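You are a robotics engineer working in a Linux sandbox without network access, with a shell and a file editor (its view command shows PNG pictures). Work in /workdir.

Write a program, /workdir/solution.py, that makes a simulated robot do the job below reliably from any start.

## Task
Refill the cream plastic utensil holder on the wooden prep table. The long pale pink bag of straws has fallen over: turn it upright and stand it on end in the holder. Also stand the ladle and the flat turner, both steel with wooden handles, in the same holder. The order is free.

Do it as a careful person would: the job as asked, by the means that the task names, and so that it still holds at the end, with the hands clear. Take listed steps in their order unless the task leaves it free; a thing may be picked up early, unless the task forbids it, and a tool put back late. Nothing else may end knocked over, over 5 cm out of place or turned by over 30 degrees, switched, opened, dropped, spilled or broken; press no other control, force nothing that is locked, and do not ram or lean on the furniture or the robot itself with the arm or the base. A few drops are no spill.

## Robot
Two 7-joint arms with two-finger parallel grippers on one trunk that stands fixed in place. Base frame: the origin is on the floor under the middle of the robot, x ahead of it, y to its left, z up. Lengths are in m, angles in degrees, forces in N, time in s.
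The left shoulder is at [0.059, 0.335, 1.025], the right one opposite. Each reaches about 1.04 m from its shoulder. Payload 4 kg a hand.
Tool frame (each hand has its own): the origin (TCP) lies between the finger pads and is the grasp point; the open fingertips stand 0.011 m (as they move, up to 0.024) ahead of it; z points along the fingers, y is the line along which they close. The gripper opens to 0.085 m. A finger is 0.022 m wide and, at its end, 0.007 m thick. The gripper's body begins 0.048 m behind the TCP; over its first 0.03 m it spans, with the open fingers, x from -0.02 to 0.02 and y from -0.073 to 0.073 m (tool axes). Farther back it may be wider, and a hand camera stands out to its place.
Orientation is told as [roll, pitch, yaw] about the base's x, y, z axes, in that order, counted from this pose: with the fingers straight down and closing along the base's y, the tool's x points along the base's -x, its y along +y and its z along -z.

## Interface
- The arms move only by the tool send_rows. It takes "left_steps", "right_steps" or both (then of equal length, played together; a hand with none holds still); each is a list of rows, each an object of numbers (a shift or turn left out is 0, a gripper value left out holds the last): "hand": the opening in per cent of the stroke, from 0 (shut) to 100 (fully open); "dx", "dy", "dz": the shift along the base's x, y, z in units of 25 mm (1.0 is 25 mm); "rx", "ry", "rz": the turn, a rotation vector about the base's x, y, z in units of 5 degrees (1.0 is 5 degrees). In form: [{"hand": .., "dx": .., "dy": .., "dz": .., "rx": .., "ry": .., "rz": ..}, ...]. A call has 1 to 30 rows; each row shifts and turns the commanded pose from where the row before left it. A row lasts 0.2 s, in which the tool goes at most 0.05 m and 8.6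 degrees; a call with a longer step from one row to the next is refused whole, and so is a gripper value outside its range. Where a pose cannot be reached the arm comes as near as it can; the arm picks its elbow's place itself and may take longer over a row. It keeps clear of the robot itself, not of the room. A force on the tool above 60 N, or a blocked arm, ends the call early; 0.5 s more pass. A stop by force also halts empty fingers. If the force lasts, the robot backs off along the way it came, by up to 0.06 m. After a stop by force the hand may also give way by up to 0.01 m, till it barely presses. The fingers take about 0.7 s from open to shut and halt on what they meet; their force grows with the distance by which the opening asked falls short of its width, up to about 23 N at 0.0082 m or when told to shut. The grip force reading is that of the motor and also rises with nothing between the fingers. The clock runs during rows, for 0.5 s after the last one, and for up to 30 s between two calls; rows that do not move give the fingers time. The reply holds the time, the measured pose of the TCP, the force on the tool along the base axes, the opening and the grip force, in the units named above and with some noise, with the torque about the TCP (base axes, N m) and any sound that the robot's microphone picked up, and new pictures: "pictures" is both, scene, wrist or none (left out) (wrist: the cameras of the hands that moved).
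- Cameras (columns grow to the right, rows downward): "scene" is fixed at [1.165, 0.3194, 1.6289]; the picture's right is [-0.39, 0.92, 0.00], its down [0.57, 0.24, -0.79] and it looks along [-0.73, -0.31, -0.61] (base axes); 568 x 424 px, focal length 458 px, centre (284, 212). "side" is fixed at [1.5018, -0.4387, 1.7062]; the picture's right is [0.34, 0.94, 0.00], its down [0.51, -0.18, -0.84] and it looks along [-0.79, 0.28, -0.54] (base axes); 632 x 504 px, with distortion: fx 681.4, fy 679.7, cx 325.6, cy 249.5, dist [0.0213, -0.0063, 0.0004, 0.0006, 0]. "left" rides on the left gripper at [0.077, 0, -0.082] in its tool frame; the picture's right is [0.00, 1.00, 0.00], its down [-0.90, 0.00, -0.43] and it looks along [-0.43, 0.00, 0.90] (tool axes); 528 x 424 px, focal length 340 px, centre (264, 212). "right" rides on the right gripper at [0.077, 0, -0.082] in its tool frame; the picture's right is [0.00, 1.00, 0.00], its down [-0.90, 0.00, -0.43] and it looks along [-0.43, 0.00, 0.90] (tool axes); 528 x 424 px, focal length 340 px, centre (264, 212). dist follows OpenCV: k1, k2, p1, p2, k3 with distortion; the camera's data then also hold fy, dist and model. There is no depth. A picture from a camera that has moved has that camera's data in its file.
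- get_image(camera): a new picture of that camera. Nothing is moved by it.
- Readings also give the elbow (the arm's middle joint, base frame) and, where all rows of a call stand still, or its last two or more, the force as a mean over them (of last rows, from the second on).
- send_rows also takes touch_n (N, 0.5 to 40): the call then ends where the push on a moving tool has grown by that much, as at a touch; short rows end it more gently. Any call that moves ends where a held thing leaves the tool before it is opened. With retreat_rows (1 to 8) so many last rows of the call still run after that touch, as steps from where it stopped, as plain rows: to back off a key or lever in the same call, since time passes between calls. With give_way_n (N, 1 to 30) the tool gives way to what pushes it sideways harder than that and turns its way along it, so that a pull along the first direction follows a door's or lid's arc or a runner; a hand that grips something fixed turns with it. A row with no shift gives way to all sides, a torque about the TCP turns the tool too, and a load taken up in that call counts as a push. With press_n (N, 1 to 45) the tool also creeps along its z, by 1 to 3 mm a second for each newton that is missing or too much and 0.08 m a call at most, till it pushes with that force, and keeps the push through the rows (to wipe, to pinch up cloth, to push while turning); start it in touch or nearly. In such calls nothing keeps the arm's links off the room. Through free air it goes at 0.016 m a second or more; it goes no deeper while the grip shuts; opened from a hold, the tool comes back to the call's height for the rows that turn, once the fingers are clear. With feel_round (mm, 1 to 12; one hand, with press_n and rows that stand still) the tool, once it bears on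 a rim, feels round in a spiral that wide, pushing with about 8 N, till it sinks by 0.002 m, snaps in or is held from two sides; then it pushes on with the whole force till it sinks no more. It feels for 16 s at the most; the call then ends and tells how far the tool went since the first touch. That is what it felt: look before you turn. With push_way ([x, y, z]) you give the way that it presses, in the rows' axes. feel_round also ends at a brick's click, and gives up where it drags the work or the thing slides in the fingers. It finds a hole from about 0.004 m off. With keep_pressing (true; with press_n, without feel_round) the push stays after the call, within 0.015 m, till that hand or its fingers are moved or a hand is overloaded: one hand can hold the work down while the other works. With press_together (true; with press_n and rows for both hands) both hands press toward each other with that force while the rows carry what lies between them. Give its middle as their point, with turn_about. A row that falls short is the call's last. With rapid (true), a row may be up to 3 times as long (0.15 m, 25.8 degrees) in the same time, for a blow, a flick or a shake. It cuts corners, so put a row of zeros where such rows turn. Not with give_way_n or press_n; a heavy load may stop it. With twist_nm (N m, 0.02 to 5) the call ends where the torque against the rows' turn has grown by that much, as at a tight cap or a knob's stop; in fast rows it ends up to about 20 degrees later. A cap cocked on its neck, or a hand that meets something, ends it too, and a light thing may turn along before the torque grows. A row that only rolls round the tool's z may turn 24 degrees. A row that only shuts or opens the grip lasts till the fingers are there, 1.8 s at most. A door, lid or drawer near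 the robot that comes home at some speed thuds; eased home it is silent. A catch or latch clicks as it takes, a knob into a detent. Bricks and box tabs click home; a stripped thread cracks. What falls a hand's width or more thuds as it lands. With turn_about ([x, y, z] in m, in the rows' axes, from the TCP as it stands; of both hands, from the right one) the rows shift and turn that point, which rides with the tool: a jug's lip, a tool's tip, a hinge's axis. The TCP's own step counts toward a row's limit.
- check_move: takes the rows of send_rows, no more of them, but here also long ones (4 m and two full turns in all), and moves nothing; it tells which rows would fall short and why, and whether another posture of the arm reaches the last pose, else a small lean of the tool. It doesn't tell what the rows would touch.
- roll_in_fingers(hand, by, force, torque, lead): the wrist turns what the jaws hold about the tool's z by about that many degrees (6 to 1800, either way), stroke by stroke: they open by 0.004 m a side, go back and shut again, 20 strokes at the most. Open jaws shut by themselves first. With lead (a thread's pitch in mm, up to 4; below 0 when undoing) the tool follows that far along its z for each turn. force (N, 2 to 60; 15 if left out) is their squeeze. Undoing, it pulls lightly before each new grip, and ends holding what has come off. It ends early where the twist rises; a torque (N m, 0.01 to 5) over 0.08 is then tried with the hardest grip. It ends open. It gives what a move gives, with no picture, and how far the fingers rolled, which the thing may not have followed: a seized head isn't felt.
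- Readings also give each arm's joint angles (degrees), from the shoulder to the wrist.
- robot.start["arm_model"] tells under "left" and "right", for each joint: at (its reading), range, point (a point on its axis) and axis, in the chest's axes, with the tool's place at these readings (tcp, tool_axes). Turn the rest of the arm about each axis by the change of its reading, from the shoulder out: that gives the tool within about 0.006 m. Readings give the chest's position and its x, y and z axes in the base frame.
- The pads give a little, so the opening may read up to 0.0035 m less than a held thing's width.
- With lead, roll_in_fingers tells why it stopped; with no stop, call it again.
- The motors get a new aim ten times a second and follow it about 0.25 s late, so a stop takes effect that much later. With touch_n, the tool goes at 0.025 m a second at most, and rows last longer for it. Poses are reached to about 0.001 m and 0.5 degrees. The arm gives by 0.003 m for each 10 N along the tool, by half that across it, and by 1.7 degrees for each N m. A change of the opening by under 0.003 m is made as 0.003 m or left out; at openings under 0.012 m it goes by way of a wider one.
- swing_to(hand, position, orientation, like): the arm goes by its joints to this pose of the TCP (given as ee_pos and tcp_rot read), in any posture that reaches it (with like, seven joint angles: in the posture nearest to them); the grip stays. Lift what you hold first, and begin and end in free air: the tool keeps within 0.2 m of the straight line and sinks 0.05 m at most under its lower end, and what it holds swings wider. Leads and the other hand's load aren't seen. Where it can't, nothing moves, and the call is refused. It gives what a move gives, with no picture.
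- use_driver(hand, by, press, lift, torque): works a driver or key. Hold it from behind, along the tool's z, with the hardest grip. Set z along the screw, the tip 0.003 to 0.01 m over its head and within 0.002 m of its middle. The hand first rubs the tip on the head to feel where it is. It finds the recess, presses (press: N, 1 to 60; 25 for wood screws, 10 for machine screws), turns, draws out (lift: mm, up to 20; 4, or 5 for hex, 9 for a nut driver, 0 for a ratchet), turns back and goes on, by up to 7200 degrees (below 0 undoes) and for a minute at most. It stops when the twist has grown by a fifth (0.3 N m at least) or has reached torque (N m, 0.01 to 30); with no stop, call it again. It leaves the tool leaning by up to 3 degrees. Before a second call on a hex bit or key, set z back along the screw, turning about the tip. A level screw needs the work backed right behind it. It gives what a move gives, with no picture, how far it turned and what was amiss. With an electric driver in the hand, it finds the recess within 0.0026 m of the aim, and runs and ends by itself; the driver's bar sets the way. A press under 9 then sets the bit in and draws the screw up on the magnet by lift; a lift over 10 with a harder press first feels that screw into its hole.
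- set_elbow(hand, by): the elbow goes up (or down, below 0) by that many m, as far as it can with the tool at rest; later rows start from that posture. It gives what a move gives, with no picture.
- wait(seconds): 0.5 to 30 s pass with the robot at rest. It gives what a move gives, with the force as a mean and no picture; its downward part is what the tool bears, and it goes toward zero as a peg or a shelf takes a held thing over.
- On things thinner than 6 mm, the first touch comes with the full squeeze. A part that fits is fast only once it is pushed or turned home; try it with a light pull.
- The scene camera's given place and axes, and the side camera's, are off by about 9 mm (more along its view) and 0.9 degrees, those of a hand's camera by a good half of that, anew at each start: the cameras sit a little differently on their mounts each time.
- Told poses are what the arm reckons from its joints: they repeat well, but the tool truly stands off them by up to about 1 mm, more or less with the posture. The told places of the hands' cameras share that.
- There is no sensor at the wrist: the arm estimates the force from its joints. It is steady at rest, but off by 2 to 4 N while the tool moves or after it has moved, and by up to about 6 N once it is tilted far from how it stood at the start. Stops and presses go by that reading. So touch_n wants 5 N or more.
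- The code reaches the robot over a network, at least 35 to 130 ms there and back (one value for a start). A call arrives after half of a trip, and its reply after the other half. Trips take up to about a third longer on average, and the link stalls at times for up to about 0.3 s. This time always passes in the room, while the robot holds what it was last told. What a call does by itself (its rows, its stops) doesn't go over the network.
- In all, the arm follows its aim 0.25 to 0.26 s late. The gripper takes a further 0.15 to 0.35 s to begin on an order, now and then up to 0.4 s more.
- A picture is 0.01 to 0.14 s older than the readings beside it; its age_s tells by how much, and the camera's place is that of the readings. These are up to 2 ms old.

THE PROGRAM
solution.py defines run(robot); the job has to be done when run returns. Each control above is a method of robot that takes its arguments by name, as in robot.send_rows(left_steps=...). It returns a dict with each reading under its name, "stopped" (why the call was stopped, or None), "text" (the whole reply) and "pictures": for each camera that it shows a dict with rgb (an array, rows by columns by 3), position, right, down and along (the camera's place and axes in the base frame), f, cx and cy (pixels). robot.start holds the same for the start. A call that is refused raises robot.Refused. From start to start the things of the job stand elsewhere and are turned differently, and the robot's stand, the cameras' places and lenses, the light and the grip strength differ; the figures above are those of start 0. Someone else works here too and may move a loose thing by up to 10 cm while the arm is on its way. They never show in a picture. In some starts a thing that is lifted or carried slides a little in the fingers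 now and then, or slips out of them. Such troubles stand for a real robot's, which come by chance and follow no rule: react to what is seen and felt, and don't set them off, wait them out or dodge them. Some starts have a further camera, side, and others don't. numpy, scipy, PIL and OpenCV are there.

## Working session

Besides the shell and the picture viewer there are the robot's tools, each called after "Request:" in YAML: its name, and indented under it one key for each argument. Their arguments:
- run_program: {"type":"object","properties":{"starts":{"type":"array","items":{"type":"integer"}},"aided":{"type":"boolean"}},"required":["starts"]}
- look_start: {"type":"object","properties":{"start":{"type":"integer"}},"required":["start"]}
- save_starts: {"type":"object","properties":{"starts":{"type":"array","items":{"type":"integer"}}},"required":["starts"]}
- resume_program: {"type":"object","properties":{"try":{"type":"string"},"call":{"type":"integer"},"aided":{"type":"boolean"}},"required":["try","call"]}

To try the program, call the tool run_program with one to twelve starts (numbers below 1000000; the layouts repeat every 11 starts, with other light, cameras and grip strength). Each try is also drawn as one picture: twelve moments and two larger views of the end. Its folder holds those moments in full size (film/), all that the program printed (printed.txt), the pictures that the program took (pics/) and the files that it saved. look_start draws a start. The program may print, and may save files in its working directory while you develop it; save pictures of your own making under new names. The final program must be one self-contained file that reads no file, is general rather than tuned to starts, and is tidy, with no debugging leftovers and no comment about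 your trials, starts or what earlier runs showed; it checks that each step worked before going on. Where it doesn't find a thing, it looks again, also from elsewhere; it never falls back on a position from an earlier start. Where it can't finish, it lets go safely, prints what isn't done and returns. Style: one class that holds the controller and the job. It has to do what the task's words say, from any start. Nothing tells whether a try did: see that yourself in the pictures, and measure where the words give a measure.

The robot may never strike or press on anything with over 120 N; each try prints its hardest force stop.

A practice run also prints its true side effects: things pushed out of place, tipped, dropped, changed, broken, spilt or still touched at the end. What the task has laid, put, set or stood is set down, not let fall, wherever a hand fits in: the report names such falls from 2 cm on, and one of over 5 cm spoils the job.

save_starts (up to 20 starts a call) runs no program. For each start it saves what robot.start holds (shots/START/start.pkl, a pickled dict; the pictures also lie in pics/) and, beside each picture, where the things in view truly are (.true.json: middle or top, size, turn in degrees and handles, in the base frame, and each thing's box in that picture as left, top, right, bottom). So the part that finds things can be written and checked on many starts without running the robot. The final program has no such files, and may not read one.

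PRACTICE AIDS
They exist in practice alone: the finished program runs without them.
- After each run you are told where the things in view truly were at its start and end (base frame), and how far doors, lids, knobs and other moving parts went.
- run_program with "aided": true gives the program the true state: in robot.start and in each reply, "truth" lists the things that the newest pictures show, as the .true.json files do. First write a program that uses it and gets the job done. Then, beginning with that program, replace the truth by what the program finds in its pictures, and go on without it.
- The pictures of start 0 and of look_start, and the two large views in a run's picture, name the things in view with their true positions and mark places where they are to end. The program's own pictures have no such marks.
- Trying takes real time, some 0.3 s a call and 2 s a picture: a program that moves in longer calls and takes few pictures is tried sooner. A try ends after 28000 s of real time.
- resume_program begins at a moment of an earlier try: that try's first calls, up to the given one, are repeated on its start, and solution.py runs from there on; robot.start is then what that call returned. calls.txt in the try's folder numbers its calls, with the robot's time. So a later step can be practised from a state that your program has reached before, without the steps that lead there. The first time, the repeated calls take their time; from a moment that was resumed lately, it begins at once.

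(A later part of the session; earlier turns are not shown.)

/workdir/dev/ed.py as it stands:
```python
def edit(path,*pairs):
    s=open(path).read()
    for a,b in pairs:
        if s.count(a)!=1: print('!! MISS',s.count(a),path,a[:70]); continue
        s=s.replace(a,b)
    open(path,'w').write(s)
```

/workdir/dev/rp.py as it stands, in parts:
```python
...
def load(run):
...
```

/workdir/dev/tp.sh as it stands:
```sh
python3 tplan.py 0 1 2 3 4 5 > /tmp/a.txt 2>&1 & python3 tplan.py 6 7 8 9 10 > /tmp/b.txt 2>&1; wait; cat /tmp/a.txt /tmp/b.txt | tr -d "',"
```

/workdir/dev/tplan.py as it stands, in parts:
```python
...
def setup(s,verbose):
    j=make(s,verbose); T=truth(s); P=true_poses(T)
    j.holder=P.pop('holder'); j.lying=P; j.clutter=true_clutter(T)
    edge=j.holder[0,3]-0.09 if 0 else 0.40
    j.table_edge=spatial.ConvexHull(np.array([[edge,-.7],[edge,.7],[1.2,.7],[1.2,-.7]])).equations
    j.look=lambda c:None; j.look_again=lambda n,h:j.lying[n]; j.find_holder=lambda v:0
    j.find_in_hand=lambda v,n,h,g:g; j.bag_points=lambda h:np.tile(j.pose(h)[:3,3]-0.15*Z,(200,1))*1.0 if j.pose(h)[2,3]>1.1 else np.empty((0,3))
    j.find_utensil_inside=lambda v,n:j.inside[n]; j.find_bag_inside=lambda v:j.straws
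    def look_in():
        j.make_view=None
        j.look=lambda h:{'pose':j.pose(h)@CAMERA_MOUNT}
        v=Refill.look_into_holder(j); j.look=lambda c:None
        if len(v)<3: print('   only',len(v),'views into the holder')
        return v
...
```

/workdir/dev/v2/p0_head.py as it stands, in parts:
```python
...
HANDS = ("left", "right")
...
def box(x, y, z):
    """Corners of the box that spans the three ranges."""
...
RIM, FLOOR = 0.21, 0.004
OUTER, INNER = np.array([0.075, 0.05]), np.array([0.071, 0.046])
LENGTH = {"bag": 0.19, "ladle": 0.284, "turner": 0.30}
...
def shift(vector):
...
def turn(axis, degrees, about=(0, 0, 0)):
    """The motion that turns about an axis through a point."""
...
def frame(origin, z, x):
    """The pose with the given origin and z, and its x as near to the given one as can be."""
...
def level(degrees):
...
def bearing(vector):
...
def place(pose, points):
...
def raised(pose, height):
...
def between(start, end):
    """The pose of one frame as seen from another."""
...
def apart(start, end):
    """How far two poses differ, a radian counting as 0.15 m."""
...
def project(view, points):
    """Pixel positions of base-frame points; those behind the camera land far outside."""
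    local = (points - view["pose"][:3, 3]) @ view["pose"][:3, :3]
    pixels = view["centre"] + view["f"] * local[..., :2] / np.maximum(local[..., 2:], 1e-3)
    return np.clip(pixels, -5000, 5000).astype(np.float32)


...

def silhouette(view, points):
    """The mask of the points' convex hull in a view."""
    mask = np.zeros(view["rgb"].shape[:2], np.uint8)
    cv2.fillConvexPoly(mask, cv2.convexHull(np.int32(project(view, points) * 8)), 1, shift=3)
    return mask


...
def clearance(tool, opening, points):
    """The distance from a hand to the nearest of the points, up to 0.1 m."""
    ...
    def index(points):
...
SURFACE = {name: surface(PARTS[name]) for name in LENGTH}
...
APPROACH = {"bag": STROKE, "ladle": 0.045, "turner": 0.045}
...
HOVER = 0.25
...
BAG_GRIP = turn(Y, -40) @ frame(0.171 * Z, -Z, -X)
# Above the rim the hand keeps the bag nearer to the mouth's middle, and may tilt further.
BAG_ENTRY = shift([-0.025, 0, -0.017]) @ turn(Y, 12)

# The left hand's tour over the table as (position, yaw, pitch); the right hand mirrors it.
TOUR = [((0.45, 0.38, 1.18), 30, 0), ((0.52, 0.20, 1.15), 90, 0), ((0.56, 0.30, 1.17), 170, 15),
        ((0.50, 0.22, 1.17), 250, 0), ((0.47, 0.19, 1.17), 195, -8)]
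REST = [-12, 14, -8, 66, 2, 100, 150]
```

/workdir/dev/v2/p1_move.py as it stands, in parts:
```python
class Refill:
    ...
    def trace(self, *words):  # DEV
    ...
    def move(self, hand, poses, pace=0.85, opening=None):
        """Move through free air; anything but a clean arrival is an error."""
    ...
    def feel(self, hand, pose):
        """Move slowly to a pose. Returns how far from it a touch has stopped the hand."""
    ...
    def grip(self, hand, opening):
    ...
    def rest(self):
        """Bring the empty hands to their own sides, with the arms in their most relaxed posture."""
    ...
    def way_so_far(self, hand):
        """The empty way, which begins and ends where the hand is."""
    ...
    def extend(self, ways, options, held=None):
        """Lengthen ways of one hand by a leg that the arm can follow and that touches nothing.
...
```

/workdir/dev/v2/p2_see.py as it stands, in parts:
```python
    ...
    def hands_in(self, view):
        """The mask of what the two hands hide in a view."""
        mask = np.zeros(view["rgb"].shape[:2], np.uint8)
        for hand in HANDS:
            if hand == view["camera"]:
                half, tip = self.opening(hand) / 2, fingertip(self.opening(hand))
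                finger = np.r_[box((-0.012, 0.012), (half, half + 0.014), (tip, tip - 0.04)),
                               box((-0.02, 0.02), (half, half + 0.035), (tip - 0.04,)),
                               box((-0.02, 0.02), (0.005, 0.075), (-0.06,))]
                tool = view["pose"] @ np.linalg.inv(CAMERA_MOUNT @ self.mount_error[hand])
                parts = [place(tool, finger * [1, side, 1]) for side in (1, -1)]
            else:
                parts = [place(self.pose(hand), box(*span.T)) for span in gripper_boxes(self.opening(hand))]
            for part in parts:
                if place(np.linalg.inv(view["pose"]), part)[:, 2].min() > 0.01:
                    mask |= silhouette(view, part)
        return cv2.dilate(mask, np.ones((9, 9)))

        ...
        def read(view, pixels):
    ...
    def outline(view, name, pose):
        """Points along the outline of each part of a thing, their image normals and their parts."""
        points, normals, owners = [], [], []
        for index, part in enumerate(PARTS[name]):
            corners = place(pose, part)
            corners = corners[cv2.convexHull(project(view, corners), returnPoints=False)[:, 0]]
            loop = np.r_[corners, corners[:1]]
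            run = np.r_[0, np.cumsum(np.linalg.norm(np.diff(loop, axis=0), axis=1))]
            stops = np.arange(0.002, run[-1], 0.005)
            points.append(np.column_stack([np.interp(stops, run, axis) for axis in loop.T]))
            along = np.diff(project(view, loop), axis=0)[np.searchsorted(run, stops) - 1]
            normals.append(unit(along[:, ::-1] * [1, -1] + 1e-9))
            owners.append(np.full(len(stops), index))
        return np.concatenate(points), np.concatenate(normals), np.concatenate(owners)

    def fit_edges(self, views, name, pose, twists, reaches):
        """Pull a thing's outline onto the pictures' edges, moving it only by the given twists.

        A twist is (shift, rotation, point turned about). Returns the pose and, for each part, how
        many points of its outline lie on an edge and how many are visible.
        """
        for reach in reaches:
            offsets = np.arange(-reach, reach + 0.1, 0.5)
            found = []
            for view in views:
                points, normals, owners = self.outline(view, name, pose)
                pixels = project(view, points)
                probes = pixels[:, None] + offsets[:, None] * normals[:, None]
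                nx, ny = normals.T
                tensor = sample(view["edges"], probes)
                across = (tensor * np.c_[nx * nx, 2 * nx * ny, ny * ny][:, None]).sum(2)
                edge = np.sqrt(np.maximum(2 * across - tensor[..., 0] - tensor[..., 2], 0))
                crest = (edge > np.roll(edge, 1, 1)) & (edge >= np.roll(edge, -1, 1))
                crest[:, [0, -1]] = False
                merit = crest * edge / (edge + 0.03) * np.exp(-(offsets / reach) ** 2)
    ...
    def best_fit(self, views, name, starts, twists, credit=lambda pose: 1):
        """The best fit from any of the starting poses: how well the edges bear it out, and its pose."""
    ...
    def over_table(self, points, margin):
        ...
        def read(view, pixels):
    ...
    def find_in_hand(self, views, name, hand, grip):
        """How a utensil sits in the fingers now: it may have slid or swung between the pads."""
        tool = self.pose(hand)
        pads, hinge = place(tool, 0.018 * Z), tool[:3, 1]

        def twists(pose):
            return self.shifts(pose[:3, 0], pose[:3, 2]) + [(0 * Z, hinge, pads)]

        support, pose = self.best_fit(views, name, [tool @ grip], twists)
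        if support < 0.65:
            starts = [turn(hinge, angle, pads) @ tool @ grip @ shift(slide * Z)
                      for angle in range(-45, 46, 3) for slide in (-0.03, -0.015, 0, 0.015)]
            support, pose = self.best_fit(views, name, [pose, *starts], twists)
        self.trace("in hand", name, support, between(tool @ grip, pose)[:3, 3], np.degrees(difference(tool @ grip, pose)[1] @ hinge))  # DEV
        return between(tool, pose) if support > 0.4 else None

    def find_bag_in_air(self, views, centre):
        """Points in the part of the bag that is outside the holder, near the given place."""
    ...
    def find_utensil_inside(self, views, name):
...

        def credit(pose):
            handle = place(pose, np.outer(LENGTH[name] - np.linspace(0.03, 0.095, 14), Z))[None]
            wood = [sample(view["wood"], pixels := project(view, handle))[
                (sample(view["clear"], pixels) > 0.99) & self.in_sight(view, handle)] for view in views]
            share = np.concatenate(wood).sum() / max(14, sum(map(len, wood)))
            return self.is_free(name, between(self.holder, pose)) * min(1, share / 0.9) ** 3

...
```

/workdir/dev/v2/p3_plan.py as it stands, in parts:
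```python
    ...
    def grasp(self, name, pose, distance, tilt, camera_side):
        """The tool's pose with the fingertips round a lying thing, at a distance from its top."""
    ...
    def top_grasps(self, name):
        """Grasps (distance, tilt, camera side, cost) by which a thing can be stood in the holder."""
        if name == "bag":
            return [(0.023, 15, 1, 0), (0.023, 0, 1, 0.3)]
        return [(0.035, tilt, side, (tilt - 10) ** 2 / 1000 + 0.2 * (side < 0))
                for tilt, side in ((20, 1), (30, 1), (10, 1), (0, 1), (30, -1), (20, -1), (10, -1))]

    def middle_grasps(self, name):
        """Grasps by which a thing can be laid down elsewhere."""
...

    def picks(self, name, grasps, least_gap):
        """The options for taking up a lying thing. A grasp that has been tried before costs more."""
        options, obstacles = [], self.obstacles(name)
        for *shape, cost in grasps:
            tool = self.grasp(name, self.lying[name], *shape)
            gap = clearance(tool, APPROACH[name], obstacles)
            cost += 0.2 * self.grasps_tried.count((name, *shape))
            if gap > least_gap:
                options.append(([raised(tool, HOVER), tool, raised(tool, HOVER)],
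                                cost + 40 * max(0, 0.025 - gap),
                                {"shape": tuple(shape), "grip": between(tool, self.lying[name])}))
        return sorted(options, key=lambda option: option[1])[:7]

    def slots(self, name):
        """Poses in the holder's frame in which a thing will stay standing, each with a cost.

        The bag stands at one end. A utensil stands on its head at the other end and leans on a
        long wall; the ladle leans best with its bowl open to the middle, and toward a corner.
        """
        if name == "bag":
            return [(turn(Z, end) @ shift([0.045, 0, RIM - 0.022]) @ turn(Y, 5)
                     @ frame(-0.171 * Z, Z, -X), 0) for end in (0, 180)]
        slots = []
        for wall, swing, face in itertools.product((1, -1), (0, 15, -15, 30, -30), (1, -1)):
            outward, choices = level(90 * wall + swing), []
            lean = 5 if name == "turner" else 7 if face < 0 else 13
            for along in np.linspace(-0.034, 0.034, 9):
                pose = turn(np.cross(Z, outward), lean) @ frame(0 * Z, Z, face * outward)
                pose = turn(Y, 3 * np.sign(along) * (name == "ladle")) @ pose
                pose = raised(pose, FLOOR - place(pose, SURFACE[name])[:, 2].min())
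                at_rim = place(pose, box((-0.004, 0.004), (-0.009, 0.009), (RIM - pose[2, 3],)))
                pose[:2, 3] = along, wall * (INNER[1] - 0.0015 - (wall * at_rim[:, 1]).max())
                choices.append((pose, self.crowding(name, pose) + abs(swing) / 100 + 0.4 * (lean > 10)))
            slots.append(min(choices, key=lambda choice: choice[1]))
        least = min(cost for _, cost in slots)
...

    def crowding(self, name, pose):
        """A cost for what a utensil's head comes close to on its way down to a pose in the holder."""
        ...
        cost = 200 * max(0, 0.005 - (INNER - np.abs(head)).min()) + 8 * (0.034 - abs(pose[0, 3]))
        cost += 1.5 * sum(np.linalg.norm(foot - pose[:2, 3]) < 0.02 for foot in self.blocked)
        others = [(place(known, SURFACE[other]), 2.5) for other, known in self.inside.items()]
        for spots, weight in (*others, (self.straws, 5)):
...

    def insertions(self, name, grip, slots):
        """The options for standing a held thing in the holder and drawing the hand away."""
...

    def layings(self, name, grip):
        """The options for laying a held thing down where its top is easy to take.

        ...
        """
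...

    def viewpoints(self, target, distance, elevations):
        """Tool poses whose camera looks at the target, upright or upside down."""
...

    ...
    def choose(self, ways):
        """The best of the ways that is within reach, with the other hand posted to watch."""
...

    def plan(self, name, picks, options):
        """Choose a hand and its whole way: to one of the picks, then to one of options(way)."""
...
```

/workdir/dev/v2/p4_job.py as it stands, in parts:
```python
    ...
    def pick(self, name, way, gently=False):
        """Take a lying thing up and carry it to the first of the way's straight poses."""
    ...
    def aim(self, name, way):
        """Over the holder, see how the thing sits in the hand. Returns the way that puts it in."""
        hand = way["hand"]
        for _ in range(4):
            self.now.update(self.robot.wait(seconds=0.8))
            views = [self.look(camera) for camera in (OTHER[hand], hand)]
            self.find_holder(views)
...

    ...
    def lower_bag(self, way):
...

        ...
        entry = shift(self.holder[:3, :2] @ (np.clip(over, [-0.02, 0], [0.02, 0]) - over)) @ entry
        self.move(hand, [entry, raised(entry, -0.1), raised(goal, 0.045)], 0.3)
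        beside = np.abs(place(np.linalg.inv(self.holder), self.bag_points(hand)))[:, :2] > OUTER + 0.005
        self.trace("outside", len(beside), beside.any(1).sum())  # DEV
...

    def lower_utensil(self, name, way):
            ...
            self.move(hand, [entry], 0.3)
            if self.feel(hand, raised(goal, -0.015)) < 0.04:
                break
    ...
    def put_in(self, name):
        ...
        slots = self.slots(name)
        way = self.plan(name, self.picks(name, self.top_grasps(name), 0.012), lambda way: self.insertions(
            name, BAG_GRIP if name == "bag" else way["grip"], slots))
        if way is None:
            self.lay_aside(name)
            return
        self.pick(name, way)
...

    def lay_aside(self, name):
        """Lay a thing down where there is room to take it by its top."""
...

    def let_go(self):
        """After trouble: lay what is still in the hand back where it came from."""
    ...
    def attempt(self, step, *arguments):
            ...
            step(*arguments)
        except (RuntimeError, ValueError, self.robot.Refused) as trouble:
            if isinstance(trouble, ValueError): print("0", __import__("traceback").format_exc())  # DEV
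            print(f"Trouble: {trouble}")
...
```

View /workdir/dev/m.png

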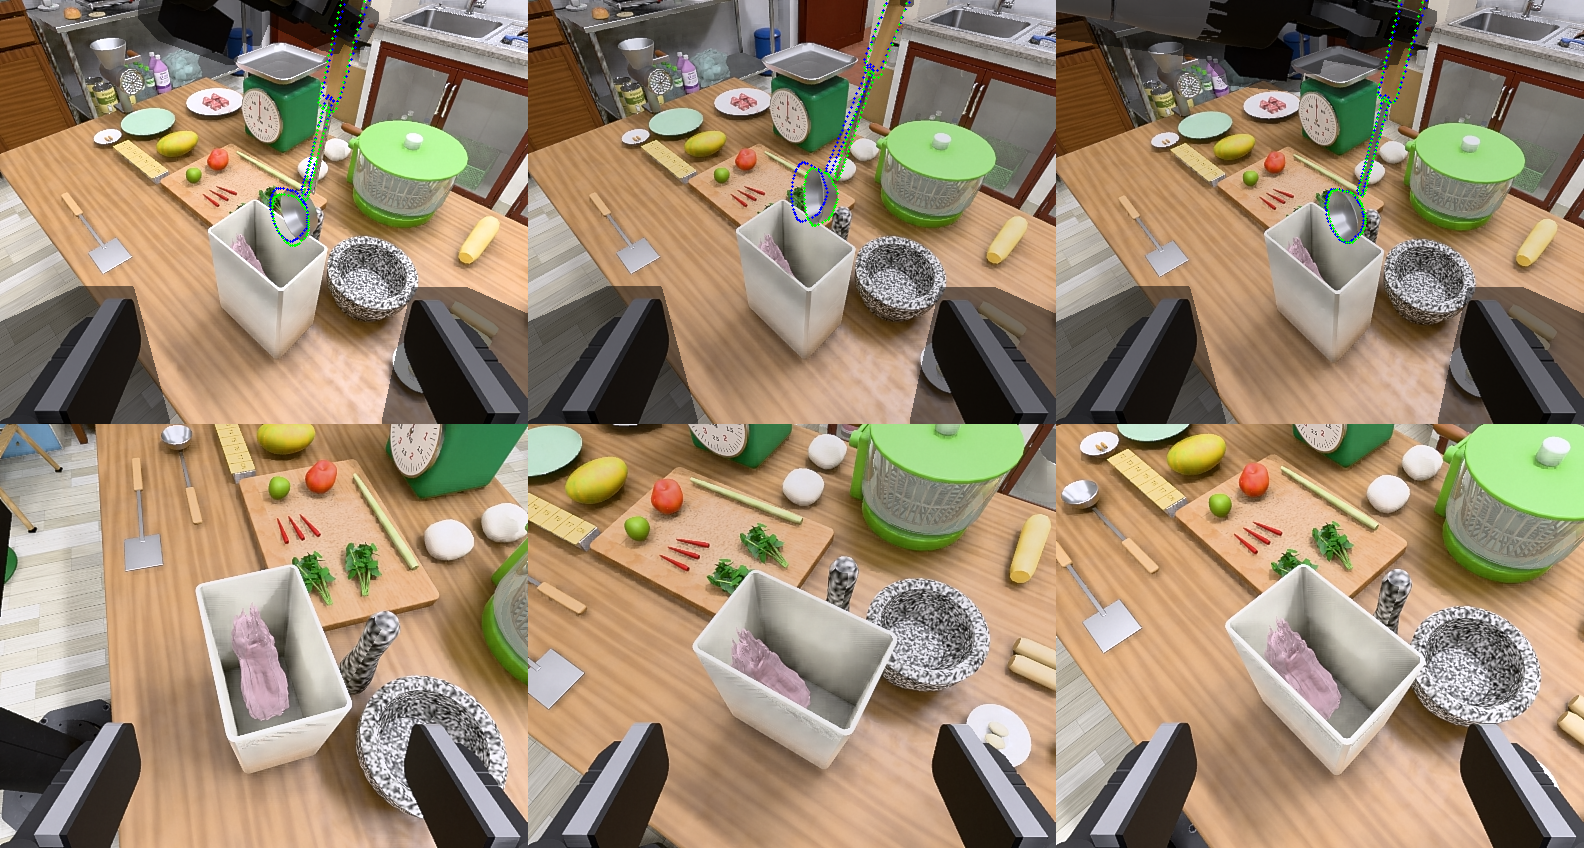

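```bash
cd /workdir/dev; cat > bagstat.py <<'EOF'
import sys,glob,re,pickle,numpy as np
for run in sys.argv[1:]:
  for d in sorted(glob.glob(f'/workdir/runs/{run}'),key=lambda d:(len(d),d)):
    t=open(d+'/trace.txt').read().splitlines(); out=[]
    k=[i for i,l in enumerate(t) if ' hang ' in l]
    if not k: continue
    k=k[-1]; way=[l for l in t[:k] if ' way ' in l and '(' in l][-1]; gr=[l for l in t[:k] if ' grip ' in l][-1].split()[-2:]
    L=pickle.load(open(d+'/log.pkl','rb'))['log']; H=None; res=[]; clock=float(t[k].split()[0])
    for e in L:
        T={x['name']:x for x in e['truth'] or []}; H=T.get('utensil holder',H)
        if 'straw bag' in T and H and e['st']['clock']>clock+8 and e['by'] in('look_into_holder','put_in'):
            a=np.radians(H['yaw']); R=np.array([[np.cos(a),np.sin(a),0],[-np.sin(a),np.cos(a),0],[0,0,1]]); b=T['straw bag']
            c=R@(np.array(b['centre'])-[*H['centre'][:2],.784]); C=np.array([R@(np.array(p)-[*H['centre'][:2],.784]) for p in b['corners']])*[np.sign(c[0]),1,1]
            res.append(f"cx{abs(c[0])*1000:.0f} cz{c[2]*1000:.0f} minx{C[:,0].min()*1000:.0f} top{(b['top_z']-.784)*1000:.0f}")
    print(d.split('/')[-1],way.split()[2][0],re.search(r'\(.*\)',way).group(0),*gr,re.search(r'\[.*?\]',t[k]).group(0),'|',res[:1],res[-1:])
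EOF
python3 bagstat.py '016*' '011*' | tr -d "'"
```

```text
016_start0 r (0.023, 15, 1) 0.002 17.6 [ 0.013 -0.004 -0.151] | [cx51 cz85 minx34 top176] [cx51 cz85 minx34 top176]
016_start1 r (0.023, 0, 1) 0.002 24.6 [-0.014 -0.004 -0.15 ] | [cx47 cz84 minx26 top175] [cx47 cz84 minx26 top175]
016_start6 r (0.023, 0, 1) 0.002 26.3 [-0.025  0.002 -0.158] | [cx38 cz80 minx-7 top167] [cx41 cz75 minx-6 top163]
016_start16 r (0.023, 0, 1) 0.001 24.7 [-0.029 -0.013 -0.147] | [cx40 cz81 minx-2 top167] [cx41 cz81 minx-2 top167]
016_start901 r (0.023, 0, 1) 0.002 15.7 [-0.018  0.006 -0.155] | [cx44 cz85 minx13 top174] [cx44 cz85 minx13 top174]
016_start904 r (0.023, 0, 1) 0.002 31.2 [-0.024  0.002 -0.148] | [cx37 cz79 minx-10 top167] [cx37 cz76 minx-13 top163]
016_start905 r (0.023, 15, 1) 0.002 21.9 [ 0.    -0.011 -0.155] | [cx47 cz80 minx13 top169] [cx46 cz80 minx13 top169]
016_start910 r (0.023, 0, 1) 0.002 22.2 [-0.008 -0.005 -0.15 ] | [cx43 cz84 minx10 top173] [cx43 cz84 minx10 top173]
016_start911 r (0.023, 0, 1) 0.002 30.5 [-0.006 -0.003 -0.15 ] | [cx42 cz83 minx10 top171] [cx42 cz83 minx10 top171]
016_start917 r (0.023, 15, 1) 0.002 14.2 [ 0.02  -0.    -0.164] | [cx51 cz86 minx31 top177] [cx51 cz86 minx31 top177]
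016_start920 r (0.023, 15, 1) 0.002 34.3 [ 0.006 -0.012 -0.152] | [cx49 cz84 minx38 top174] [cx49 cz84 minx38 top174]
011_start0 r (0.023, 15, 1) 0.002 17.7 [-0.018 -0.016 -0.152] | [cx42 cz85 minx1 top174] [cx43 cz84 minx1 top173]
011_start1 r (0.023, 15, 1) 0.002 25.0 [-0.037  0.014 -0.15 ] | [cx43 cz84 minx7 top173] [cx44 cz84 minx7 top173]
011_start2 r (0.023, 15, 1) 0.002 22.4 [-0.027 -0.009 -0.16 ] | [cx44 cz78 minx3 top165] [cx44 cz77 minx3 top165]
011_start3 r (0.023, 15, 1) 0.002 31.2 [ 0.003 -0.003 -0.154] | [cx43 cz87 minx5 top177] [cx43 cz85 minx6 top172]
011_start4 r (0.023, 15, 1) 0.002 23.5 [-0.002 -0.001 -0.157] | [cx51 cz85 minx30 top176] [cx40 cz58 minx8 top142]
011_start8 r (0.023, 0, 1) 0.002 33.8 [-0.035  0.005 -0.148] | [cx38 cz77 minx-11 top163] [cx40 cz76 minx-8 top163]
011_start9 r (0.023, 0, 1) 0.002 23.3 [-0.029  0.007 -0.149] | [cx39 cz80 minx-4 top168] [cx41 cz79 minx-3 top167]
011_start10 r (0.023, 0, 1) 0.002 16.8 [-0.047 -0.004 -0.144] | [cx38 cz76 minx-10 top163] [cx41 cz69 minx-7 top156]
011_start18 r (0.023, 15, 1) 0.002 22.2 [-0.006 -0.005 -0.155] | [cx49 cz86 minx28 top176] [cx49 cz86 minx28 top176]
```

```bash
cd /workdir/dev; cat > t12.py <<'EOF'
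from tplan import *
for s in map(int,sys.argv[1:]):
    j=setup(s,False); j.rest(); j.cur='bag'; print('start',s,j.arms['right']['range'].tolist() if s==1 else '')
    slots=j.slots('bag'); picks=j.picks('bag',[(0.023,t,1,0) for t in (25,15,0)],0.012)
    print([(p[2]['shape'][1],round(p[1],2)) for p in picks])
    w=j.extend([j.way_so_far('right')],lambda _:picks); print([(x['shape'][1],round(x['cost'],2)) for x in w])
    j.diag=1; j.extend(w,lambda way:j.insertions('bag',BAG_GRIP,slots),'bag')
EOF
python3 t12.py 1 6 9 8 | sed 's/np.float64//g; s/array//g; s/  */ /g' | cut -c1-200
```

```text
start 1 [[-175.0, 175.0], [-126.0, 126.0], [-175.0, 175.0], [2.0, 145.0], [-175.0, 175.0], [-117.0, 117.0], [-175.0, 175.0]]
[(0, (0.46))]
[(0, (0.66))]
('right', (0.023, 0, 1), 95, (0.71), 23, (0.85), ([ 22., 33., 25., 61., -13., 89., 79.]), ([ 28., 26., 7., 61., -48., 81., 76.]))
start 6 
[(0, (0.5))]
[(0, (0.69))]
('right', (0.023, 0, 1), 113, (0.86), 15, (1.07), ([ 22., 33., 24., 61., -13., 89., 78.]), ([ 18., 42., -2., 32., -47., 104., 81.]))
start 9 
[(0, (0.46))]
[(0, (0.66))]
('right', (0.023, 0, 1), -13, (0.89), 26, (0.92), ([ 22., 33., 25., 61., -13., 89., 79.]), ([ 61., 21., 21., 69., 34., 66., -63.]))
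start 8 
[(0, (0.39))]
[(0, (0.58))]
('right', (0.023, 0, 1), -43, (0.85), 9, (1.89), ([ 27., 26., 28., 73., -12., 84., 78.]), ([ 72., 31., 33., 55., 31., 94., -83.]))
```

```bash
cd /workdir/dev; python3 - <<'EOF'
from ed import edit
edit('p0_head.py',
('np.clip(pixels, -5000, 5000)','np.clip(pixels, -20000, 20000)'),
('''def silhouette(view, points):
    """The mask of the points' convex hull in a view."""
    mask = np.zeros(view["rgb"].shape[:2], np.uint8)
    cv2.fillConvexPoly(mask, cv2.convexHull(np.int32(project(view, points) * 8)), 1, shift=3)
    return mask
''','''def ahead_of(view, points):
    """How far points lie beyond the nearest plane at which a camera sees anything."""
    return (points - view["pose"][:3, 3]) @ view["pose"][:3, 2] - 0.02


def silhouette(view, points):
    """The mask of the points' convex hull in a view, leaving out its part behind the camera."""
    mask, depth = np.zeros(view["rgb"].shape[:2], np.uint8), ahead_of(view, points)
    front, back = depth > 0, depth <= 0
    if front.any():
        share = depth[front, None] / (depth[front, None] - depth[back])
        cuts = points[front, None] + share[..., None] * (points[back] - points[front, None])
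        pixels = project(view, np.r_[points[front], cuts.reshape(-1, 3)])
        cv2.fillConvexPoly(mask, cv2.convexHull(np.int32(pixels * 8)), 1, shift=3)
    return mask
'''),
('''BAG_ENTRY = shift([-0.025, 0, -0.017]) @ turn(Y, 12)
''','''BAG_ENTRY = shift([-0.025, 0, -0.017]) @ turn(Y, 12)
# Tilting about this point keeps the fingertips off the end wall and the hand's body off the rim.
BAG_PIVOT = np.array([-0.039, 0, -0.02])
# How far the hanging bag's foot swings forward for each degree that the hand tilts.
BAG_SWING = 0.0017
'''))
edit('p2_see.py',
('''                if place(np.linalg.inv(view["pose"]), part)[:, 2].min() > 0.01:
                    mask |= silhouette(view, part)
''','''                mask |= silhouette(view, part)
'''),
('''            stops = np.arange(0.002, run[-1], 0.005)
''','''            stops = np.arange(0.002, run[-1] * (ahead_of(view, loop).min() > 0), 0.005)
'''),
('''            found = []
            for view in views:
                points, normals, owners = self.outline(view, name, pose)
''','''            found = [np.empty((0, 3 + len(twists)))]
            for view in views:
                points, normals, owners = self.outline(view, name, pose)
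                if not len(points):
                    continue
'''),
('''        support, pose = self.best_fit(views, name, [tool @ grip], twists)
        if support < 0.65:
''','''        def credit(pose):
            return 1 - min(0.25, 5 * apart(tool @ grip, pose))

        support, pose = self.best_fit(views, name, [tool @ grip], twists)
        if support < 0.65:
'''),
('''            support, pose = self.best_fit(views, name, [pose, *starts], twists)
''','''            support, pose = max((support, pose), self.best_fit(views, name, starts, twists, credit),
                                key=lambda fit: fit[0])
'''),
('if support > 0.4 else None\n\n    def find_bag_in_air','if support > 0.35 else None\n\n    def find_bag_in_air'))
s=open('p3_plan.py').read()
def cut(a,b): 
    i=s.index(a); return s[i:s.index(b,i)] if b else s[i:]
edit('p3_plan.py',
('def picks(self, name, grasps, least_gap):','def picks(self, name, pose, grasps, least_gap):'),
('self.grasp(name, self.lying[name], *shape)','self.grasp(name, pose, *shape)'),
('between(tool, self.lying[name])}','between(tool, pose)}'),
('''        return [(0.023, 15, 1, 0), (0.023, 0, 1, 0.3)]''','''        return [(0.023, 15, 1, 0), (0.023, 8, 1, 0.2), (0.023, 0, 1, 0.5)]'''),
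(cut('''        slots = []
        for wall''','''    def crowding'''),
'''        poses = {(wall, swing, face, along): self.leaning(name, wall, swing, face, along)
                 for wall, swing, face, along in itertools.product(
                     (1, -1), (0, 15, -15, 30, -30), (1, -1), np.linspace(-0.034, 0.034, 9))}
        costs = {key: self.crowding(name, pose) + abs(key[1]) / 100 + 0.4 * (pose[2, 2] < 0.98)
                 for key, pose in poses.items()}
        least, best = min(costs.values()), {}
        for key, pose in poses.items():
            blocked = sum(np.linalg.norm(foot - pose[:2, 3]) < 0.015 for foot in self.blocked)
            cost = costs[key] - least + blocked
            if costs[key] < least + 1.5 and cost < best.get(key[:3], (None, np.inf))[1]:
                best[key[:3]] = pose, cost
        return list(best.values())

    @staticmethod
    def leaning(name, wall, swing, face, along):
        """The pose of a utensil that stands in the holder and leans on one of its long walls."""
        outward = level(90 * wall + swing)
        lean = 5 if name == "turner" else 7 if face < 0 else 13
        pose = turn(np.cross(Z, outward), lean) @ frame(0 * Z, Z, face * outward)
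        pose = turn(Y, 3 * np.sign(along) * (name == "ladle")) @ pose
        pose = raised(pose, FLOOR - place(pose, SURFACE[name])[:, 2].min())
        at_rim = place(pose, box((-0.004, 0.004), (-0.009, 0.009), (RIM - pose[2, 3],)))
        pose[:2, 3] = along, wall * (INNER[1] - 0.0015 - (wall * at_rim[:, 1]).max())
        return pose

'''),
('''        cost += 1.5 * sum(np.linalg.norm(foot - pose[:2, 3]) < 0.02 for foot in self.blocked)
''',''),
(cut('''    def layings(''','''    def viewpoints'''),
'''    def free_places(self, name):
        """Poses near a lying thing, nearest first, in which there would be room round its top."""
        pose, obstacles = self.lying[name], self.obstacles(name)
        ground = spatial.cKDTree(obstacles[:, :2])
        middle, steps = place(pose, LENGTH[name] / 2 * Z), np.linspace(-0.2, 0.2, 11)
        changes = [(5 * np.hypot(x, y) + 5 * max(x, 0) + abs(yaw) / 200, x, y, yaw)
                   for x, y, yaw in itertools.product(steps, steps, range(-150, 181, 30))]
        for cost, x, y, yaw in sorted(changes)[1:]:
            laid = shift([x, y, 0]) @ turn(Z, yaw, middle) @ pose
            points, tool = place(laid, SURFACE[name][::4]), self.grasp(name, laid, *self.top_grasps(name)[0][:3])
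            if (self.over_table(points, 0.025).all() and np.abs(points[:, 1]).max() < 0.62
                    and ground.query(points[:, :2])[0].min() > 0.025
                    and clearance(tool, APPROACH[name], obstacles) > 0.03):
                yield laid, cost

    def better_places(self, name, slots):
        """Those of the free places from which a hand could stand the thing in the holder."""
        for laid, cost in itertools.islice(self.free_places(name), 60):
            if ways := self.ways_in(name, laid, slots):
                yield laid, cost + min(way["cost"] for way in ways)

    def layings(self, name, grip, places):
        """The options for laying a held thing down at one of the places."""
        obstacles, options = self.obstacles(name), []
        for laid, cost in places:
            tool = laid @ np.linalg.inv(grip)
            if clearance(tool, APPROACH[name], obstacles) > 0.015:
                options.append(([raised(tool, HOVER), tool, raised(tool, HOVER)], cost, {"laid": laid}))
        return options

'''),
(cut('''    def plan(''',None),
'''    def ways(self, name, picks, options):
        """Each hand's best whole ways: to one of the picks, then to one of options(way)."""
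        ways = []
        for hand, side in zip(HANDS, (1, -1)):
            own = [(poses, cost + 5 * max(0, -side * poses[1][1, 3]), notes) for poses, cost, notes in picks]
            ways += self.extend(self.extend([self.way_so_far(hand)], lambda _: own), options, name)
        return ways

    def ways_in(self, name, pose, slots):
        """The ways to take a thing that lies at a pose by its top and to stand it in the holder."""
        def options(way):
            return self.insertions(name, BAG_GRIP if name == "bag" else way["grip"], slots)

        return self.ways(name, self.picks(name, pose, self.top_grasps(name), 0.012), options)
'''))
s=open('p4_job.py').read()
edit('p4_job.py',
('''        way = self.plan(name, self.picks(name, self.top_grasps(name), 0.012), lambda way: self.insertions(
            name, BAG_GRIP if name == "bag" else way["grip"], slots))
        if way is None:
            self.lay_aside(name)
''','''        way = self.choose(self.ways_in(name, self.lying[name], slots))
        if way is None:
            self.lay_aside(name, slots)
'''),
(cut('''    def lay_aside''','''    def let_go'''),
'''    def lay_aside(self, name, slots):
        """Lay a thing down at a place from which it can be taken by its top and put in."""
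        picks = self.picks(name, self.lying[name], self.middle_grasps(name), 0)
        places, way = self.better_places(name, slots), None
        while way is None:
            some = list(itertools.islice(places, 5)) if picks else []
            if not some:
                raise RuntimeError(f"there is no way to take the {name}")
            way = self.choose(self.ways(name, picks, lambda way: self.layings(name, way["grip"], some)))
        self.pick(name, way, gently=name == "bag")
        hand, (_, down, up) = way["hand"], way["poses"]
        self.move(hand, [raised(down, 0.1)], 0.6)
        if self.feel(hand, down) > 0.015:
            raise RuntimeError(f"something is in the way where the {name} was to lie")
        self.holding, self.lying[name] = None, way["laid"]
        self.grip(hand, APPROACH[name])
        self.move(hand, [up])

'''),
('''        self.move(hand, [entry, raised(entry, -0.1), raised(goal, 0.045)], 0.3)
''','''        lag = 0.006 - foot.mean(0) @ level(bearing(goal[:3, 2]))
        goal = goal @ turn(Y, np.clip(lag / BAG_SWING, 0, 15), BAG_PIVOT)
        self.move(hand, [entry, raised(entry, -0.1), raised(goal, 0.045)], 0.3)
'''),
('''        for _ in range(4):
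            way = self.aim(name, way)
            hand, (entry, _, goal, above)''','''        for tolerance in (0.02, 0.02, 0.035, 0.035):
            way = self.aim(name, way)
            hand, (entry, _, goal, above)'''),
('''            if self.feel(hand, raised(goal, -0.015)) < 0.04:''','''            if self.feel(hand, raised(goal, -0.015)) < 0.015 + tolerance:'''),
('except (RuntimeError, ValueError, self.robot.Refused)','except (RuntimeError, ValueError, cv2.error, self.robot.Refused)'),
('isinstance(trouble, ValueError)','isinstance(trouble, (ValueError, cv2.error))'))
EOF
time sh tp.sh | grep -v "^   [a-z]* 0  None" | cut -c1-120
```

```text
start 0
   bag 3  (right 0.45 (0.023 15 1) head 82 tilt 35 [0.03 0.0 0.018] [0.09 0.0 1.0])
   ladle 21  (left 0.54 (0.035 10 1) head -7 tilt 73 [-0.026 -0.015 0.001] [-0.05 -0.12 0.99])
   turner 16  (left 1.43 (0.085 0 1) head 0 tilt 0 [0.0 0.08 0.0] 0)
   turner 8  (left 0.86 (0.035 20 1) head 7 tilt 75 [-0.034 0.021 0.004] [-0.02 0.08 1.0])
   clock 220 cpu 11.9 checks 64 [ladle bag turner]
start 1
   bag 1  (right 1.36 (0.023 0 1) head 95 tilt 35 [0.03 0.0 0.018] [0.09 0.0 1.0])
   ladle 16  (left 0.81 (0.035 10 1) head 21 tilt 74 [-0.026 -0.014 0.002] [-0.02 -0.12 0.99])
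   turner 16  (left 1.71 (0.085 -15 1) head -90 tilt 15 [0.0 0.12 0.0] 0)
   turner 10  (left 0.79 (0.035 20 1) head 20 tilt 75 [-0.034 0.021 0.004] [-0.02 0.08 1.0])
   clock 218 cpu 10.4 checks 64 [ladle bag turner]
start 2
   TROUBLE bag there is no way to take the bag
   ladle 15  (left 0.67 (0.035 10 1) head -29 tilt 72 [-0.034 -0.014 0.001] [-0.11 -0.11 0.99])
   turner 16  (left 0.53 (0.035 10 -1) head 0 tilt 85 [0.026 0.023 0.004] [0.0 0.09 1.0])
   clock 141 cpu 7.1 checks 36 [ladle turner]
start 3
   bag 3  (right 0.39 (0.023 15 1) head 21 tilt 35 [0.03 0.0 0.018] [0.09 0.0 1.0])
   ladle 3  (left 1.02 (0.035 10 -1) head -83 tilt 72 [-0.034 -0.014 0.001] [-0.08 -0.12 0.99])
   turner 19  (left 1.88 (0.035 10 1) head -84 tilt 85 [-0.034 0.021 0.004] [0.02 0.08 1.0])
   clock 201 cpu 6.9 checks 52 [ladle bag turner]
start 4
   bag 16  (right 1.93 (0.08 0 -1) head 0 tilt 0 [0.04 -0.04 0.0] 60)
   bag 3  (right 0.42 (0.023 15 1) head -34 tilt 35 [0.03 0.0 0.018] [0.09 0.0 1.0])
   ladle 31  (left 0.54 (0.035 10 1) head -108 tilt 74 [-0.026 -0.014 0.002] [-0.02 -0.12 0.99])
   turner 3  (left 2.88 (0.035 10 -1) head -109 tilt 85 [-0.034 0.021 0.004] [-0.02 0.08 1.0])
   clock 247 cpu 9.4 checks 63 [ladle bag turner]
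start 5
   bag 2  (right 0.78 (0.023 0 1) head 41 tilt 35 [-0.03 0.0 0.018] [-0.09 0.0 1.0])
   ladle 10  (left 1.08 (0.035 0 1) head -49 tilt 83 [0.026 0.015 0.001] [0.05 0.12 0.99])
   turner 11  (left 0.96 (0.035 30 1) head -49 tilt 65 [0.034 -0.023 0.004] [0.0 -0.09 1.0])
   clock 186 cpu 6.4 checks 52 [ladle bag turner]
start 6
   bag 1  (right 1.55 (0.023 0 1) head 113 tilt 35 [-0.03 0.0 0.018] [-0.09 0.0 1.0])
   ladle 16  (left 1.64 (0.085 0 1) head 0 tilt 0 [-0.04 0.08 0.0] 0)
   ladle 16  (left 0.46 (0.035 10 1) head 9 tilt 72 [0.034 0.014 0.001] [0.08 0.12 0.99])
   turner 11  (left 0.68 (0.035 10 -1) head 8 tilt 85 [0.034 -0.021 0.004] [-0.02 -0.08 1.0])
   clock 217 cpu 11.1 checks 64 [bag turner ladle]
start 7
   bag 3  (right 0.44 (0.023 15 1) head -7 tilt 35 [0.03 0.0 0.018] [0.09 0.0 1.0])
   ladle 24  (left 0.51 (0.035 0 1) head -97 tilt 83 [-0.026 -0.015 0.001] [-0.05 -0.12 0.99])
   turner 15  (left 1.71 (0.035 10 1) head -97 tilt 85 [-0.034 0.023 0.004] [0.0 0.09 1.0])
   clock 182 cpu 7.2 checks 52 [bag turner ladle]
start 8
   bag 1  (right 1.43 (0.023 0 1) head -43 tilt 35 [0.03 0.0 0.018] [0.09 0.0 1.0])
   ladle 8  (left 0.72 (0.035 10 1) head -102 tilt 75 [-0.026 -0.015 0.002] [0.01 -0.11 0.99])
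   turner 7  (left 1.31 (0.035 10 1) head -103 tilt 85 [-0.034 0.021 0.004] [-0.04 0.08 1.0])
   clock 187 cpu 6.6 checks 52 [bag turner ladle]
start 9
   bag 1  (right 1.46 (0.023 0 1) head -13 tilt 35 [0.03 0.0 0.018] [0.09 0.0 1.0])
   ladle 16  (left 1.41 (0.085 0 1) head 0 tilt 0 [-0.04 0.04 0.0] 0)
   ladle 16  (left 0.4 (0.035 10 1) head -87 tilt 74 [-0.026 -0.014 0.002] [-0.02 -0.12 0.99])
   turner 16  (left 0.84 (0.035 10 -1) head -88 tilt 85 [-0.034 0.021 0.004] [-0.02 0.08 1.0])
   clock 219 cpu 11.0 checks 63 [bag turner ladle]
start 10
   bag 1  (right 1.62 (0.023 0 1) head 107 tilt 35 [0.03 0.0 0.018] [0.09 0.0 1.0])
   ladle 16  (left 0.62 (0.035 10 -1) head 3 tilt 72 [-0.034 -0.014 0.001] [-0.08 -0.12 0.99])
   turner 16  (left 0.52 (0.035 10 1) head 2 tilt 85 [-0.034 0.021 0.004] [0.02 0.08 1.0])
   clock 183 cpu 7.0 checks 53 [bag turner ladle]
real	0m53.374s
user	1m34.197s
sys	0m1.972s
```

```bash
cd /workdir/dev; cat > t12.py <<'EOF'
from tplan import *
j=setup(2,False); j.rest(); j.cur='bag'; n='bag'; slots=j.slots(n)
picks=j.picks(n,j.lying[n],j.middle_grasps(n),0); print([(p[2]['shape'],round(p[1],2)) for p in picks])
m=place(j.lying[n],0.095*Z); print(m,bearing(j.lying[n][:3,2]))
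for laid,cost in itertools.islice(j.free_places(n),25):
    w=j.ways_in(n,laid,slots); w2=j.ways(n,picks,lambda way:j.layings(n,way['grip'],[(laid,0)]))
    print(place(laid,0.095*Z)[:2].round(2),round(bearing(laid[:3,2])),round(cost,2),[round(x['cost'],2) for x in w],len(w2))
EOF
python3 t12.py | sed 's/np.float64//g'
```

```text
[((0.1, 0, -1), (0.37)), ((0.1, -15, 1), (0.67)), ((0.08, 0, -1), (0.75)), ((0.14, 0, 1), (0.87)), ((0.08, -15, 1), (0.93)), ((0.06, -15, -1), (1.05)), ((0.12, 0, 1), (1.15))]
[ 0.528 -0.314  0.795] 89.0
[ 0.53 -0.31] 149 0.3 [(0.3), (0.56), (0.94)] 0
[ 0.53 -0.31] 179 0.45 [] 2
[ 0.53 -0.35] 149 0.5 [(0.31), (0.58), (0.97)] 0
[ 0.49 -0.11] 89 1.02 [(1.07), (1.1), (1.64)] 0
[ 0.65 -0.43] -61 2.2 [] 0
[ 0.65 -0.47] -61 2.35 [] 0
[ 0.69 -0.43] -31 2.4 [] 0
[ 0.65 -0.51] -91 2.67 [] 0
[ 0.73 -0.51] 29 2.71 [] 2
[ 0.73 -0.47] -1 2.73 [] 4
[ 0.69 -0.51] -61 2.83 [] 4
[ 0.73 -0.51] -1 2.86 [] 3
[ 0.73 -0.47] -31 2.88 [] 3
[ 0.69 -0.51] -91 2.98 [] 3
[ 0.73 -0.51] -31 3.01 [] 2
[ 0.73 -0.51] -61 3.16 [] 2
[ 0.73 -0.51] -121 3.16 [] 0
[ 0.73 -0.51] -91 3.31 [] 0
```

```bash
cd /workdir/dev; python3 - <<'EOF'
import pickle,glob
C={}
for s in (0,1,904,905,917,16,6,920,910,911,901):
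    D=pickle.load(open(f'/workdir/runs/016_start{s}/log.pkl','rb')); C[s%11]=(D['clutter'],D['edge']); print(s%11,len(D['clutter']),D['edge'].round(2).tolist())
pickle.dump(C,open('clutter.pkl','wb'))
from ed import edit
edit('tplan.py',("    j.look=lambda c:None; j.look_again","    j.clutter,j.table_edge=pickle.load(open('clutter.pkl','rb'))[s%11]\n    j.look=lambda c:None; j.look_again"))
s=open('p3_plan.py').read()
def cut(a,b): 
    i=s.index(a); return s[i:s.index(b,i)] if b else s[i:]
edit('p3_plan.py',
(cut('''        middle, steps = place(pose''','''    def better_places'''),
'''        middle, steps = place(pose, LENGTH[name] / 2 * Z), np.linspace(-0.21, 0.21, 15)
        changes = [(5 * np.hypot(x, y) + 5 * max(x, 0) + abs(yaw) / 200, x, y, yaw)
                   for x, y, yaw in itertools.product(steps, steps, range(-150, 181, 30))]
        for cost, x, y, yaw in sorted(changes)[1:]:
            laid = shift([x, y, 0]) @ turn(Z, yaw, middle) @ pose
            points = place(laid, SURFACE[name][::4])
            gaps = (clearance(self.grasp(name, laid, *grasp[:3]), APPROACH[name], obstacles)
                    for grasp in self.top_grasps(name)[:3])
            if (self.over_table(points, 0.02).all() and np.abs(points[:, 1]).max() < 0.62
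                    and ground.query(points[:, :2])[0].min() > 0.02 and any(gap > 0.025 for gap in gaps)):
                yield laid, cost

'''),
('''            if clearance(tool, APPROACH[name], obstacles) > 0.015:
                options.append(([raised(tool, HOVER), tool, raised(tool, HOVER)], cost, {"laid": laid}))
''','''            gap = clearance(tool, APPROACH[name], obstacles)
            if gap > 0.005:
                options.append(([raised(tool, HOVER), tool, raised(tool, HOVER)],
                                cost + 40 * max(0, 0.025 - gap), {"laid": laid}))
'''))
EOF
time sh tp.sh | grep -v "^   [a-z]* 0  None" | cut -c1-120
```

```text
0 2812 [[-1.0, -0.01, 0.39], [0.01, -1.0, -0.73], [-0.01, 1.0, -0.75], [1.0, 0.01, -0.9]]
1 2890 [[-1.0, -0.0, 0.45], [0.0, -1.0, -0.71], [-0.0, 1.0, -0.75], [1.0, 0.0, -0.9]]
2 2915 [[-1.0, -0.0, 0.4], [0.0, -1.0, -0.72], [-0.0, 1.0, -0.75], [1.0, 0.0, -0.9]]
3 3940 [[-0.0, -1.0, -0.74], [1.0, -0.0, -0.9], [-1.0, 0.0, 0.35], [-0.0, 1.0, -0.75]]
4 1526 [[-1.0, -0.0, 0.35], [0.0, -1.0, -0.8], [0.0, 1.0, -0.69], [1.0, -0.0, -0.9]]
5 2438 [[-0.0, -1.0, -0.72], [1.0, -0.0, -0.9], [-1.0, 0.0, 0.4], [-0.0, 1.0, -0.75]]
6 2310 [[-0.0, -1.0, -0.72], [1.0, -0.0, -0.9], [-1.0, 0.0, 0.45], [0.0, 1.0, -0.75]]
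7 2237 [[-0.0, -1.0, -0.72], [1.0, -0.0, -0.9], [-1.0, 0.0, 0.4], [0.0, 1.0, -0.7]]
8 2879 [[-0.01, -1.0, -0.72], [1.0, -0.01, -0.9], [-1.0, 0.01, 0.4], [0.01, 1.0, -0.74]]
9 2969 [[-0.0, -1.0, -0.72], [1.0, -0.0, -0.9], [-1.0, 0.0, 0.45], [-0.0, 1.0, -0.74]]
10 2999 [[-1.0, -0.0, 0.45], [0.0, -1.0, -0.72], [0.0, 1.0, -0.74], [1.0, -0.0, -0.9]]
start 0
   bag 3  (right 0.45 (0.023 15 1) head 82 tilt 35 [0.03 0.0 0.018] [0.09 0.0 1.0])
   ladle 8  (left 1.01 (0.035 10 1) head -7 tilt 73 [-0.026 -0.015 0.001] [-0.05 -0.12 0.99])
   turner 16  (left 1.6 (0.085 0 1) head 0 tilt 0 [0.0 0.06 0.0] 0)
   turner 2  (left 2.33 (0.035 20 1) head 7 tilt 75 [-0.034 0.021 0.004] [-0.02 0.08 1.0])
   clock 220 cpu 11.0 checks 64 [bag turner ladle]
start 1
   bag 3  (right 0.75 (0.023 8 1) head 95 tilt 35 [0.03 0.0 0.018] [0.09 0.0 1.0])
   ladle 16  (left 0.62 (0.035 10 1) head 21 tilt 74 [-0.026 -0.014 0.002] [-0.02 -0.12 0.99])
   turner 16  (left 2.8 (0.085 -15 1) head -90 tilt 15 [0.03 0.12 0.0] 0)
   turner 10  (left 1.71 (0.035 20 1) head 5 tilt 75 [-0.034 0.023 0.004] [0.0 0.09 1.0])
   clock 218 cpu 9.9 checks 64 [bag turner ladle]
start 2
   bag 13  (right 1.72 (0.1 -15 1) head 119 tilt 15 [-0.03 0.0 0.0] 30)
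   bag 3  (right 0.52 (0.023 15 1) head 90 tilt 35 [0.03 0.0 0.018] [0.09 0.0 1.0])
   ladle 13  (left 0.6 (0.035 10 1) head -29 tilt 72 [-0.034 -0.014 0.001] [-0.11 -0.11 0.99])
   turner 3  (left 1.05 (0.035 10 -1) head -15 tilt 85 [-0.034 0.021 0.004] [0.02 0.08 1.0])
   clock 219 cpu 9.4 checks 64 [bag turner ladle]
start 3
   bag 3  (right 0.39 (0.023 15 1) head 21 tilt 35 [0.03 0.0 0.018] [0.09 0.0 1.0])
   ladle 3  (left 1.02 (0.035 10 -1) head -83 tilt 72 [-0.034 -0.014 0.001] [-0.08 -0.12 0.99])
   turner 19  (left 1.58 (0.035 10 1) head -84 tilt 85 [-0.034 0.021 0.004] [0.02 0.08 1.0])
   clock 201 cpu 7.0 checks 52 [bag turner ladle]
start 4
   bag 16  (right 1.36 (0.1 0 1) head 0 tilt 0 [0.0 -0.0 0.0] 60)
   bag 2  (right 0.5 (0.023 15 1) head -34 tilt 35 [0.03 0.0 0.018] [0.09 0.0 1.0])
   ladle 31  (left 0.54 (0.035 10 1) head -108 tilt 74 [-0.026 -0.014 0.002] [-0.02 -0.12 0.99])
   turner 3  (left 2.12 (0.035 10 -1) head -94 tilt 85 [-0.034 0.021 0.004] [-0.04 0.08 1.0])
   clock 237 cpu 9.3 checks 63 [bag turner ladle]
start 5
   bag 2  (right 0.78 (0.023 0 1) head 41 tilt 35 [-0.03 0.0 0.018] [-0.09 0.0 1.0])
   ladle 10  (left 1.08 (0.035 0 1) head -49 tilt 83 [0.026 0.015 0.001] [0.05 0.12 0.99])
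   turner 11  (left 0.96 (0.035 30 1) head -49 tilt 65 [0.034 -0.023 0.004] [0.0 -0.09 1.0])
   clock 186 cpu 6.2 checks 52 [bag turner ladle]
start 6
   bag 3  (right 1.24 (0.023 8 1) head 113 tilt 35 [-0.03 0.0 0.018] [-0.09 0.0 1.0])
   ladle 16  (left 0.47 (0.035 10 1) head 9 tilt 72 [0.034 0.014 0.001] [0.08 0.12 0.99])
   turner 13  (left 1.58 (0.035 10 -1) head 8 tilt 85 [0.034 -0.021 0.004] [-0.02 -0.08 1.0])
   clock 184 cpu 6.7 checks 53 [bag turner ladle]
start 7
   bag 3  (right 0.44 (0.023 15 1) head -7 tilt 35 [0.03 0.0 0.018] [0.09 0.0 1.0])
   ladle 24  (left 0.51 (0.035 0 1) head -97 tilt 83 [-0.026 -0.015 0.001] [-0.05 -0.12 0.99])
   turner 15  (left 1.71 (0.035 10 1) head -97 tilt 85 [-0.034 0.023 0.004] [0.0 0.09 1.0])
   clock 182 cpu 7.2 checks 52 [bag turner ladle]
start 8
   bag 1  (right 1.43 (0.023 0 1) head -43 tilt 35 [0.03 0.0 0.018] [0.09 0.0 1.0])
   ladle 8  (left 0.76 (0.035 10 1) head -102 tilt 75 [-0.026 -0.015 0.002] [0.01 -0.11 0.99])
   turner 16  (left 1.77 (0.085 0 1) head 0 tilt 0 [0.0 0.09 0.0] 0)
   turner 8  (left 1.14 (0.035 10 1) head -103 tilt 85 [-0.034 0.021 0.004] [-0.04 0.08 1.0])
   clock 220 cpu 11.2 checks 63 [bag turner ladle]
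start 9
   bag 3  (right 0.7 (0.023 8 1) head -13 tilt 35 [0.03 0.0 0.018] [0.09 0.0 1.0])
   ladle 16  (left 0.47 (0.035 10 1) head -87 tilt 74 [-0.026 -0.014 0.002] [-0.02 -0.12 0.99])
   turner 16  (left 0.84 (0.035 10 -1) head -88 tilt 85 [-0.034 0.021 0.004] [-0.02 0.08 1.0])
   clock 193 cpu 6.8 checks 52 [bag turner ladle]
start 10
   bag 1  (right 1.29 (0.023 0 1) head 107 tilt 35 [0.03 0.0 0.018] [0.09 0.0 1.0])
   ladle 16  (left 0.51 (0.035 10 -1) head 3 tilt 72 [-0.034 -0.014 0.001] [-0.08 -0.12 0.99])
   turner 17  (left 0.52 (0.035 10 1) head 2 tilt 85 [-0.034 0.021 0.004] [0.02 0.08 1.0])
   clock 185 cpu 7.0 checks 53 [bag turner ladle]
real	0m53.787s
user	1m31.054s
sys	0m1.848s
```

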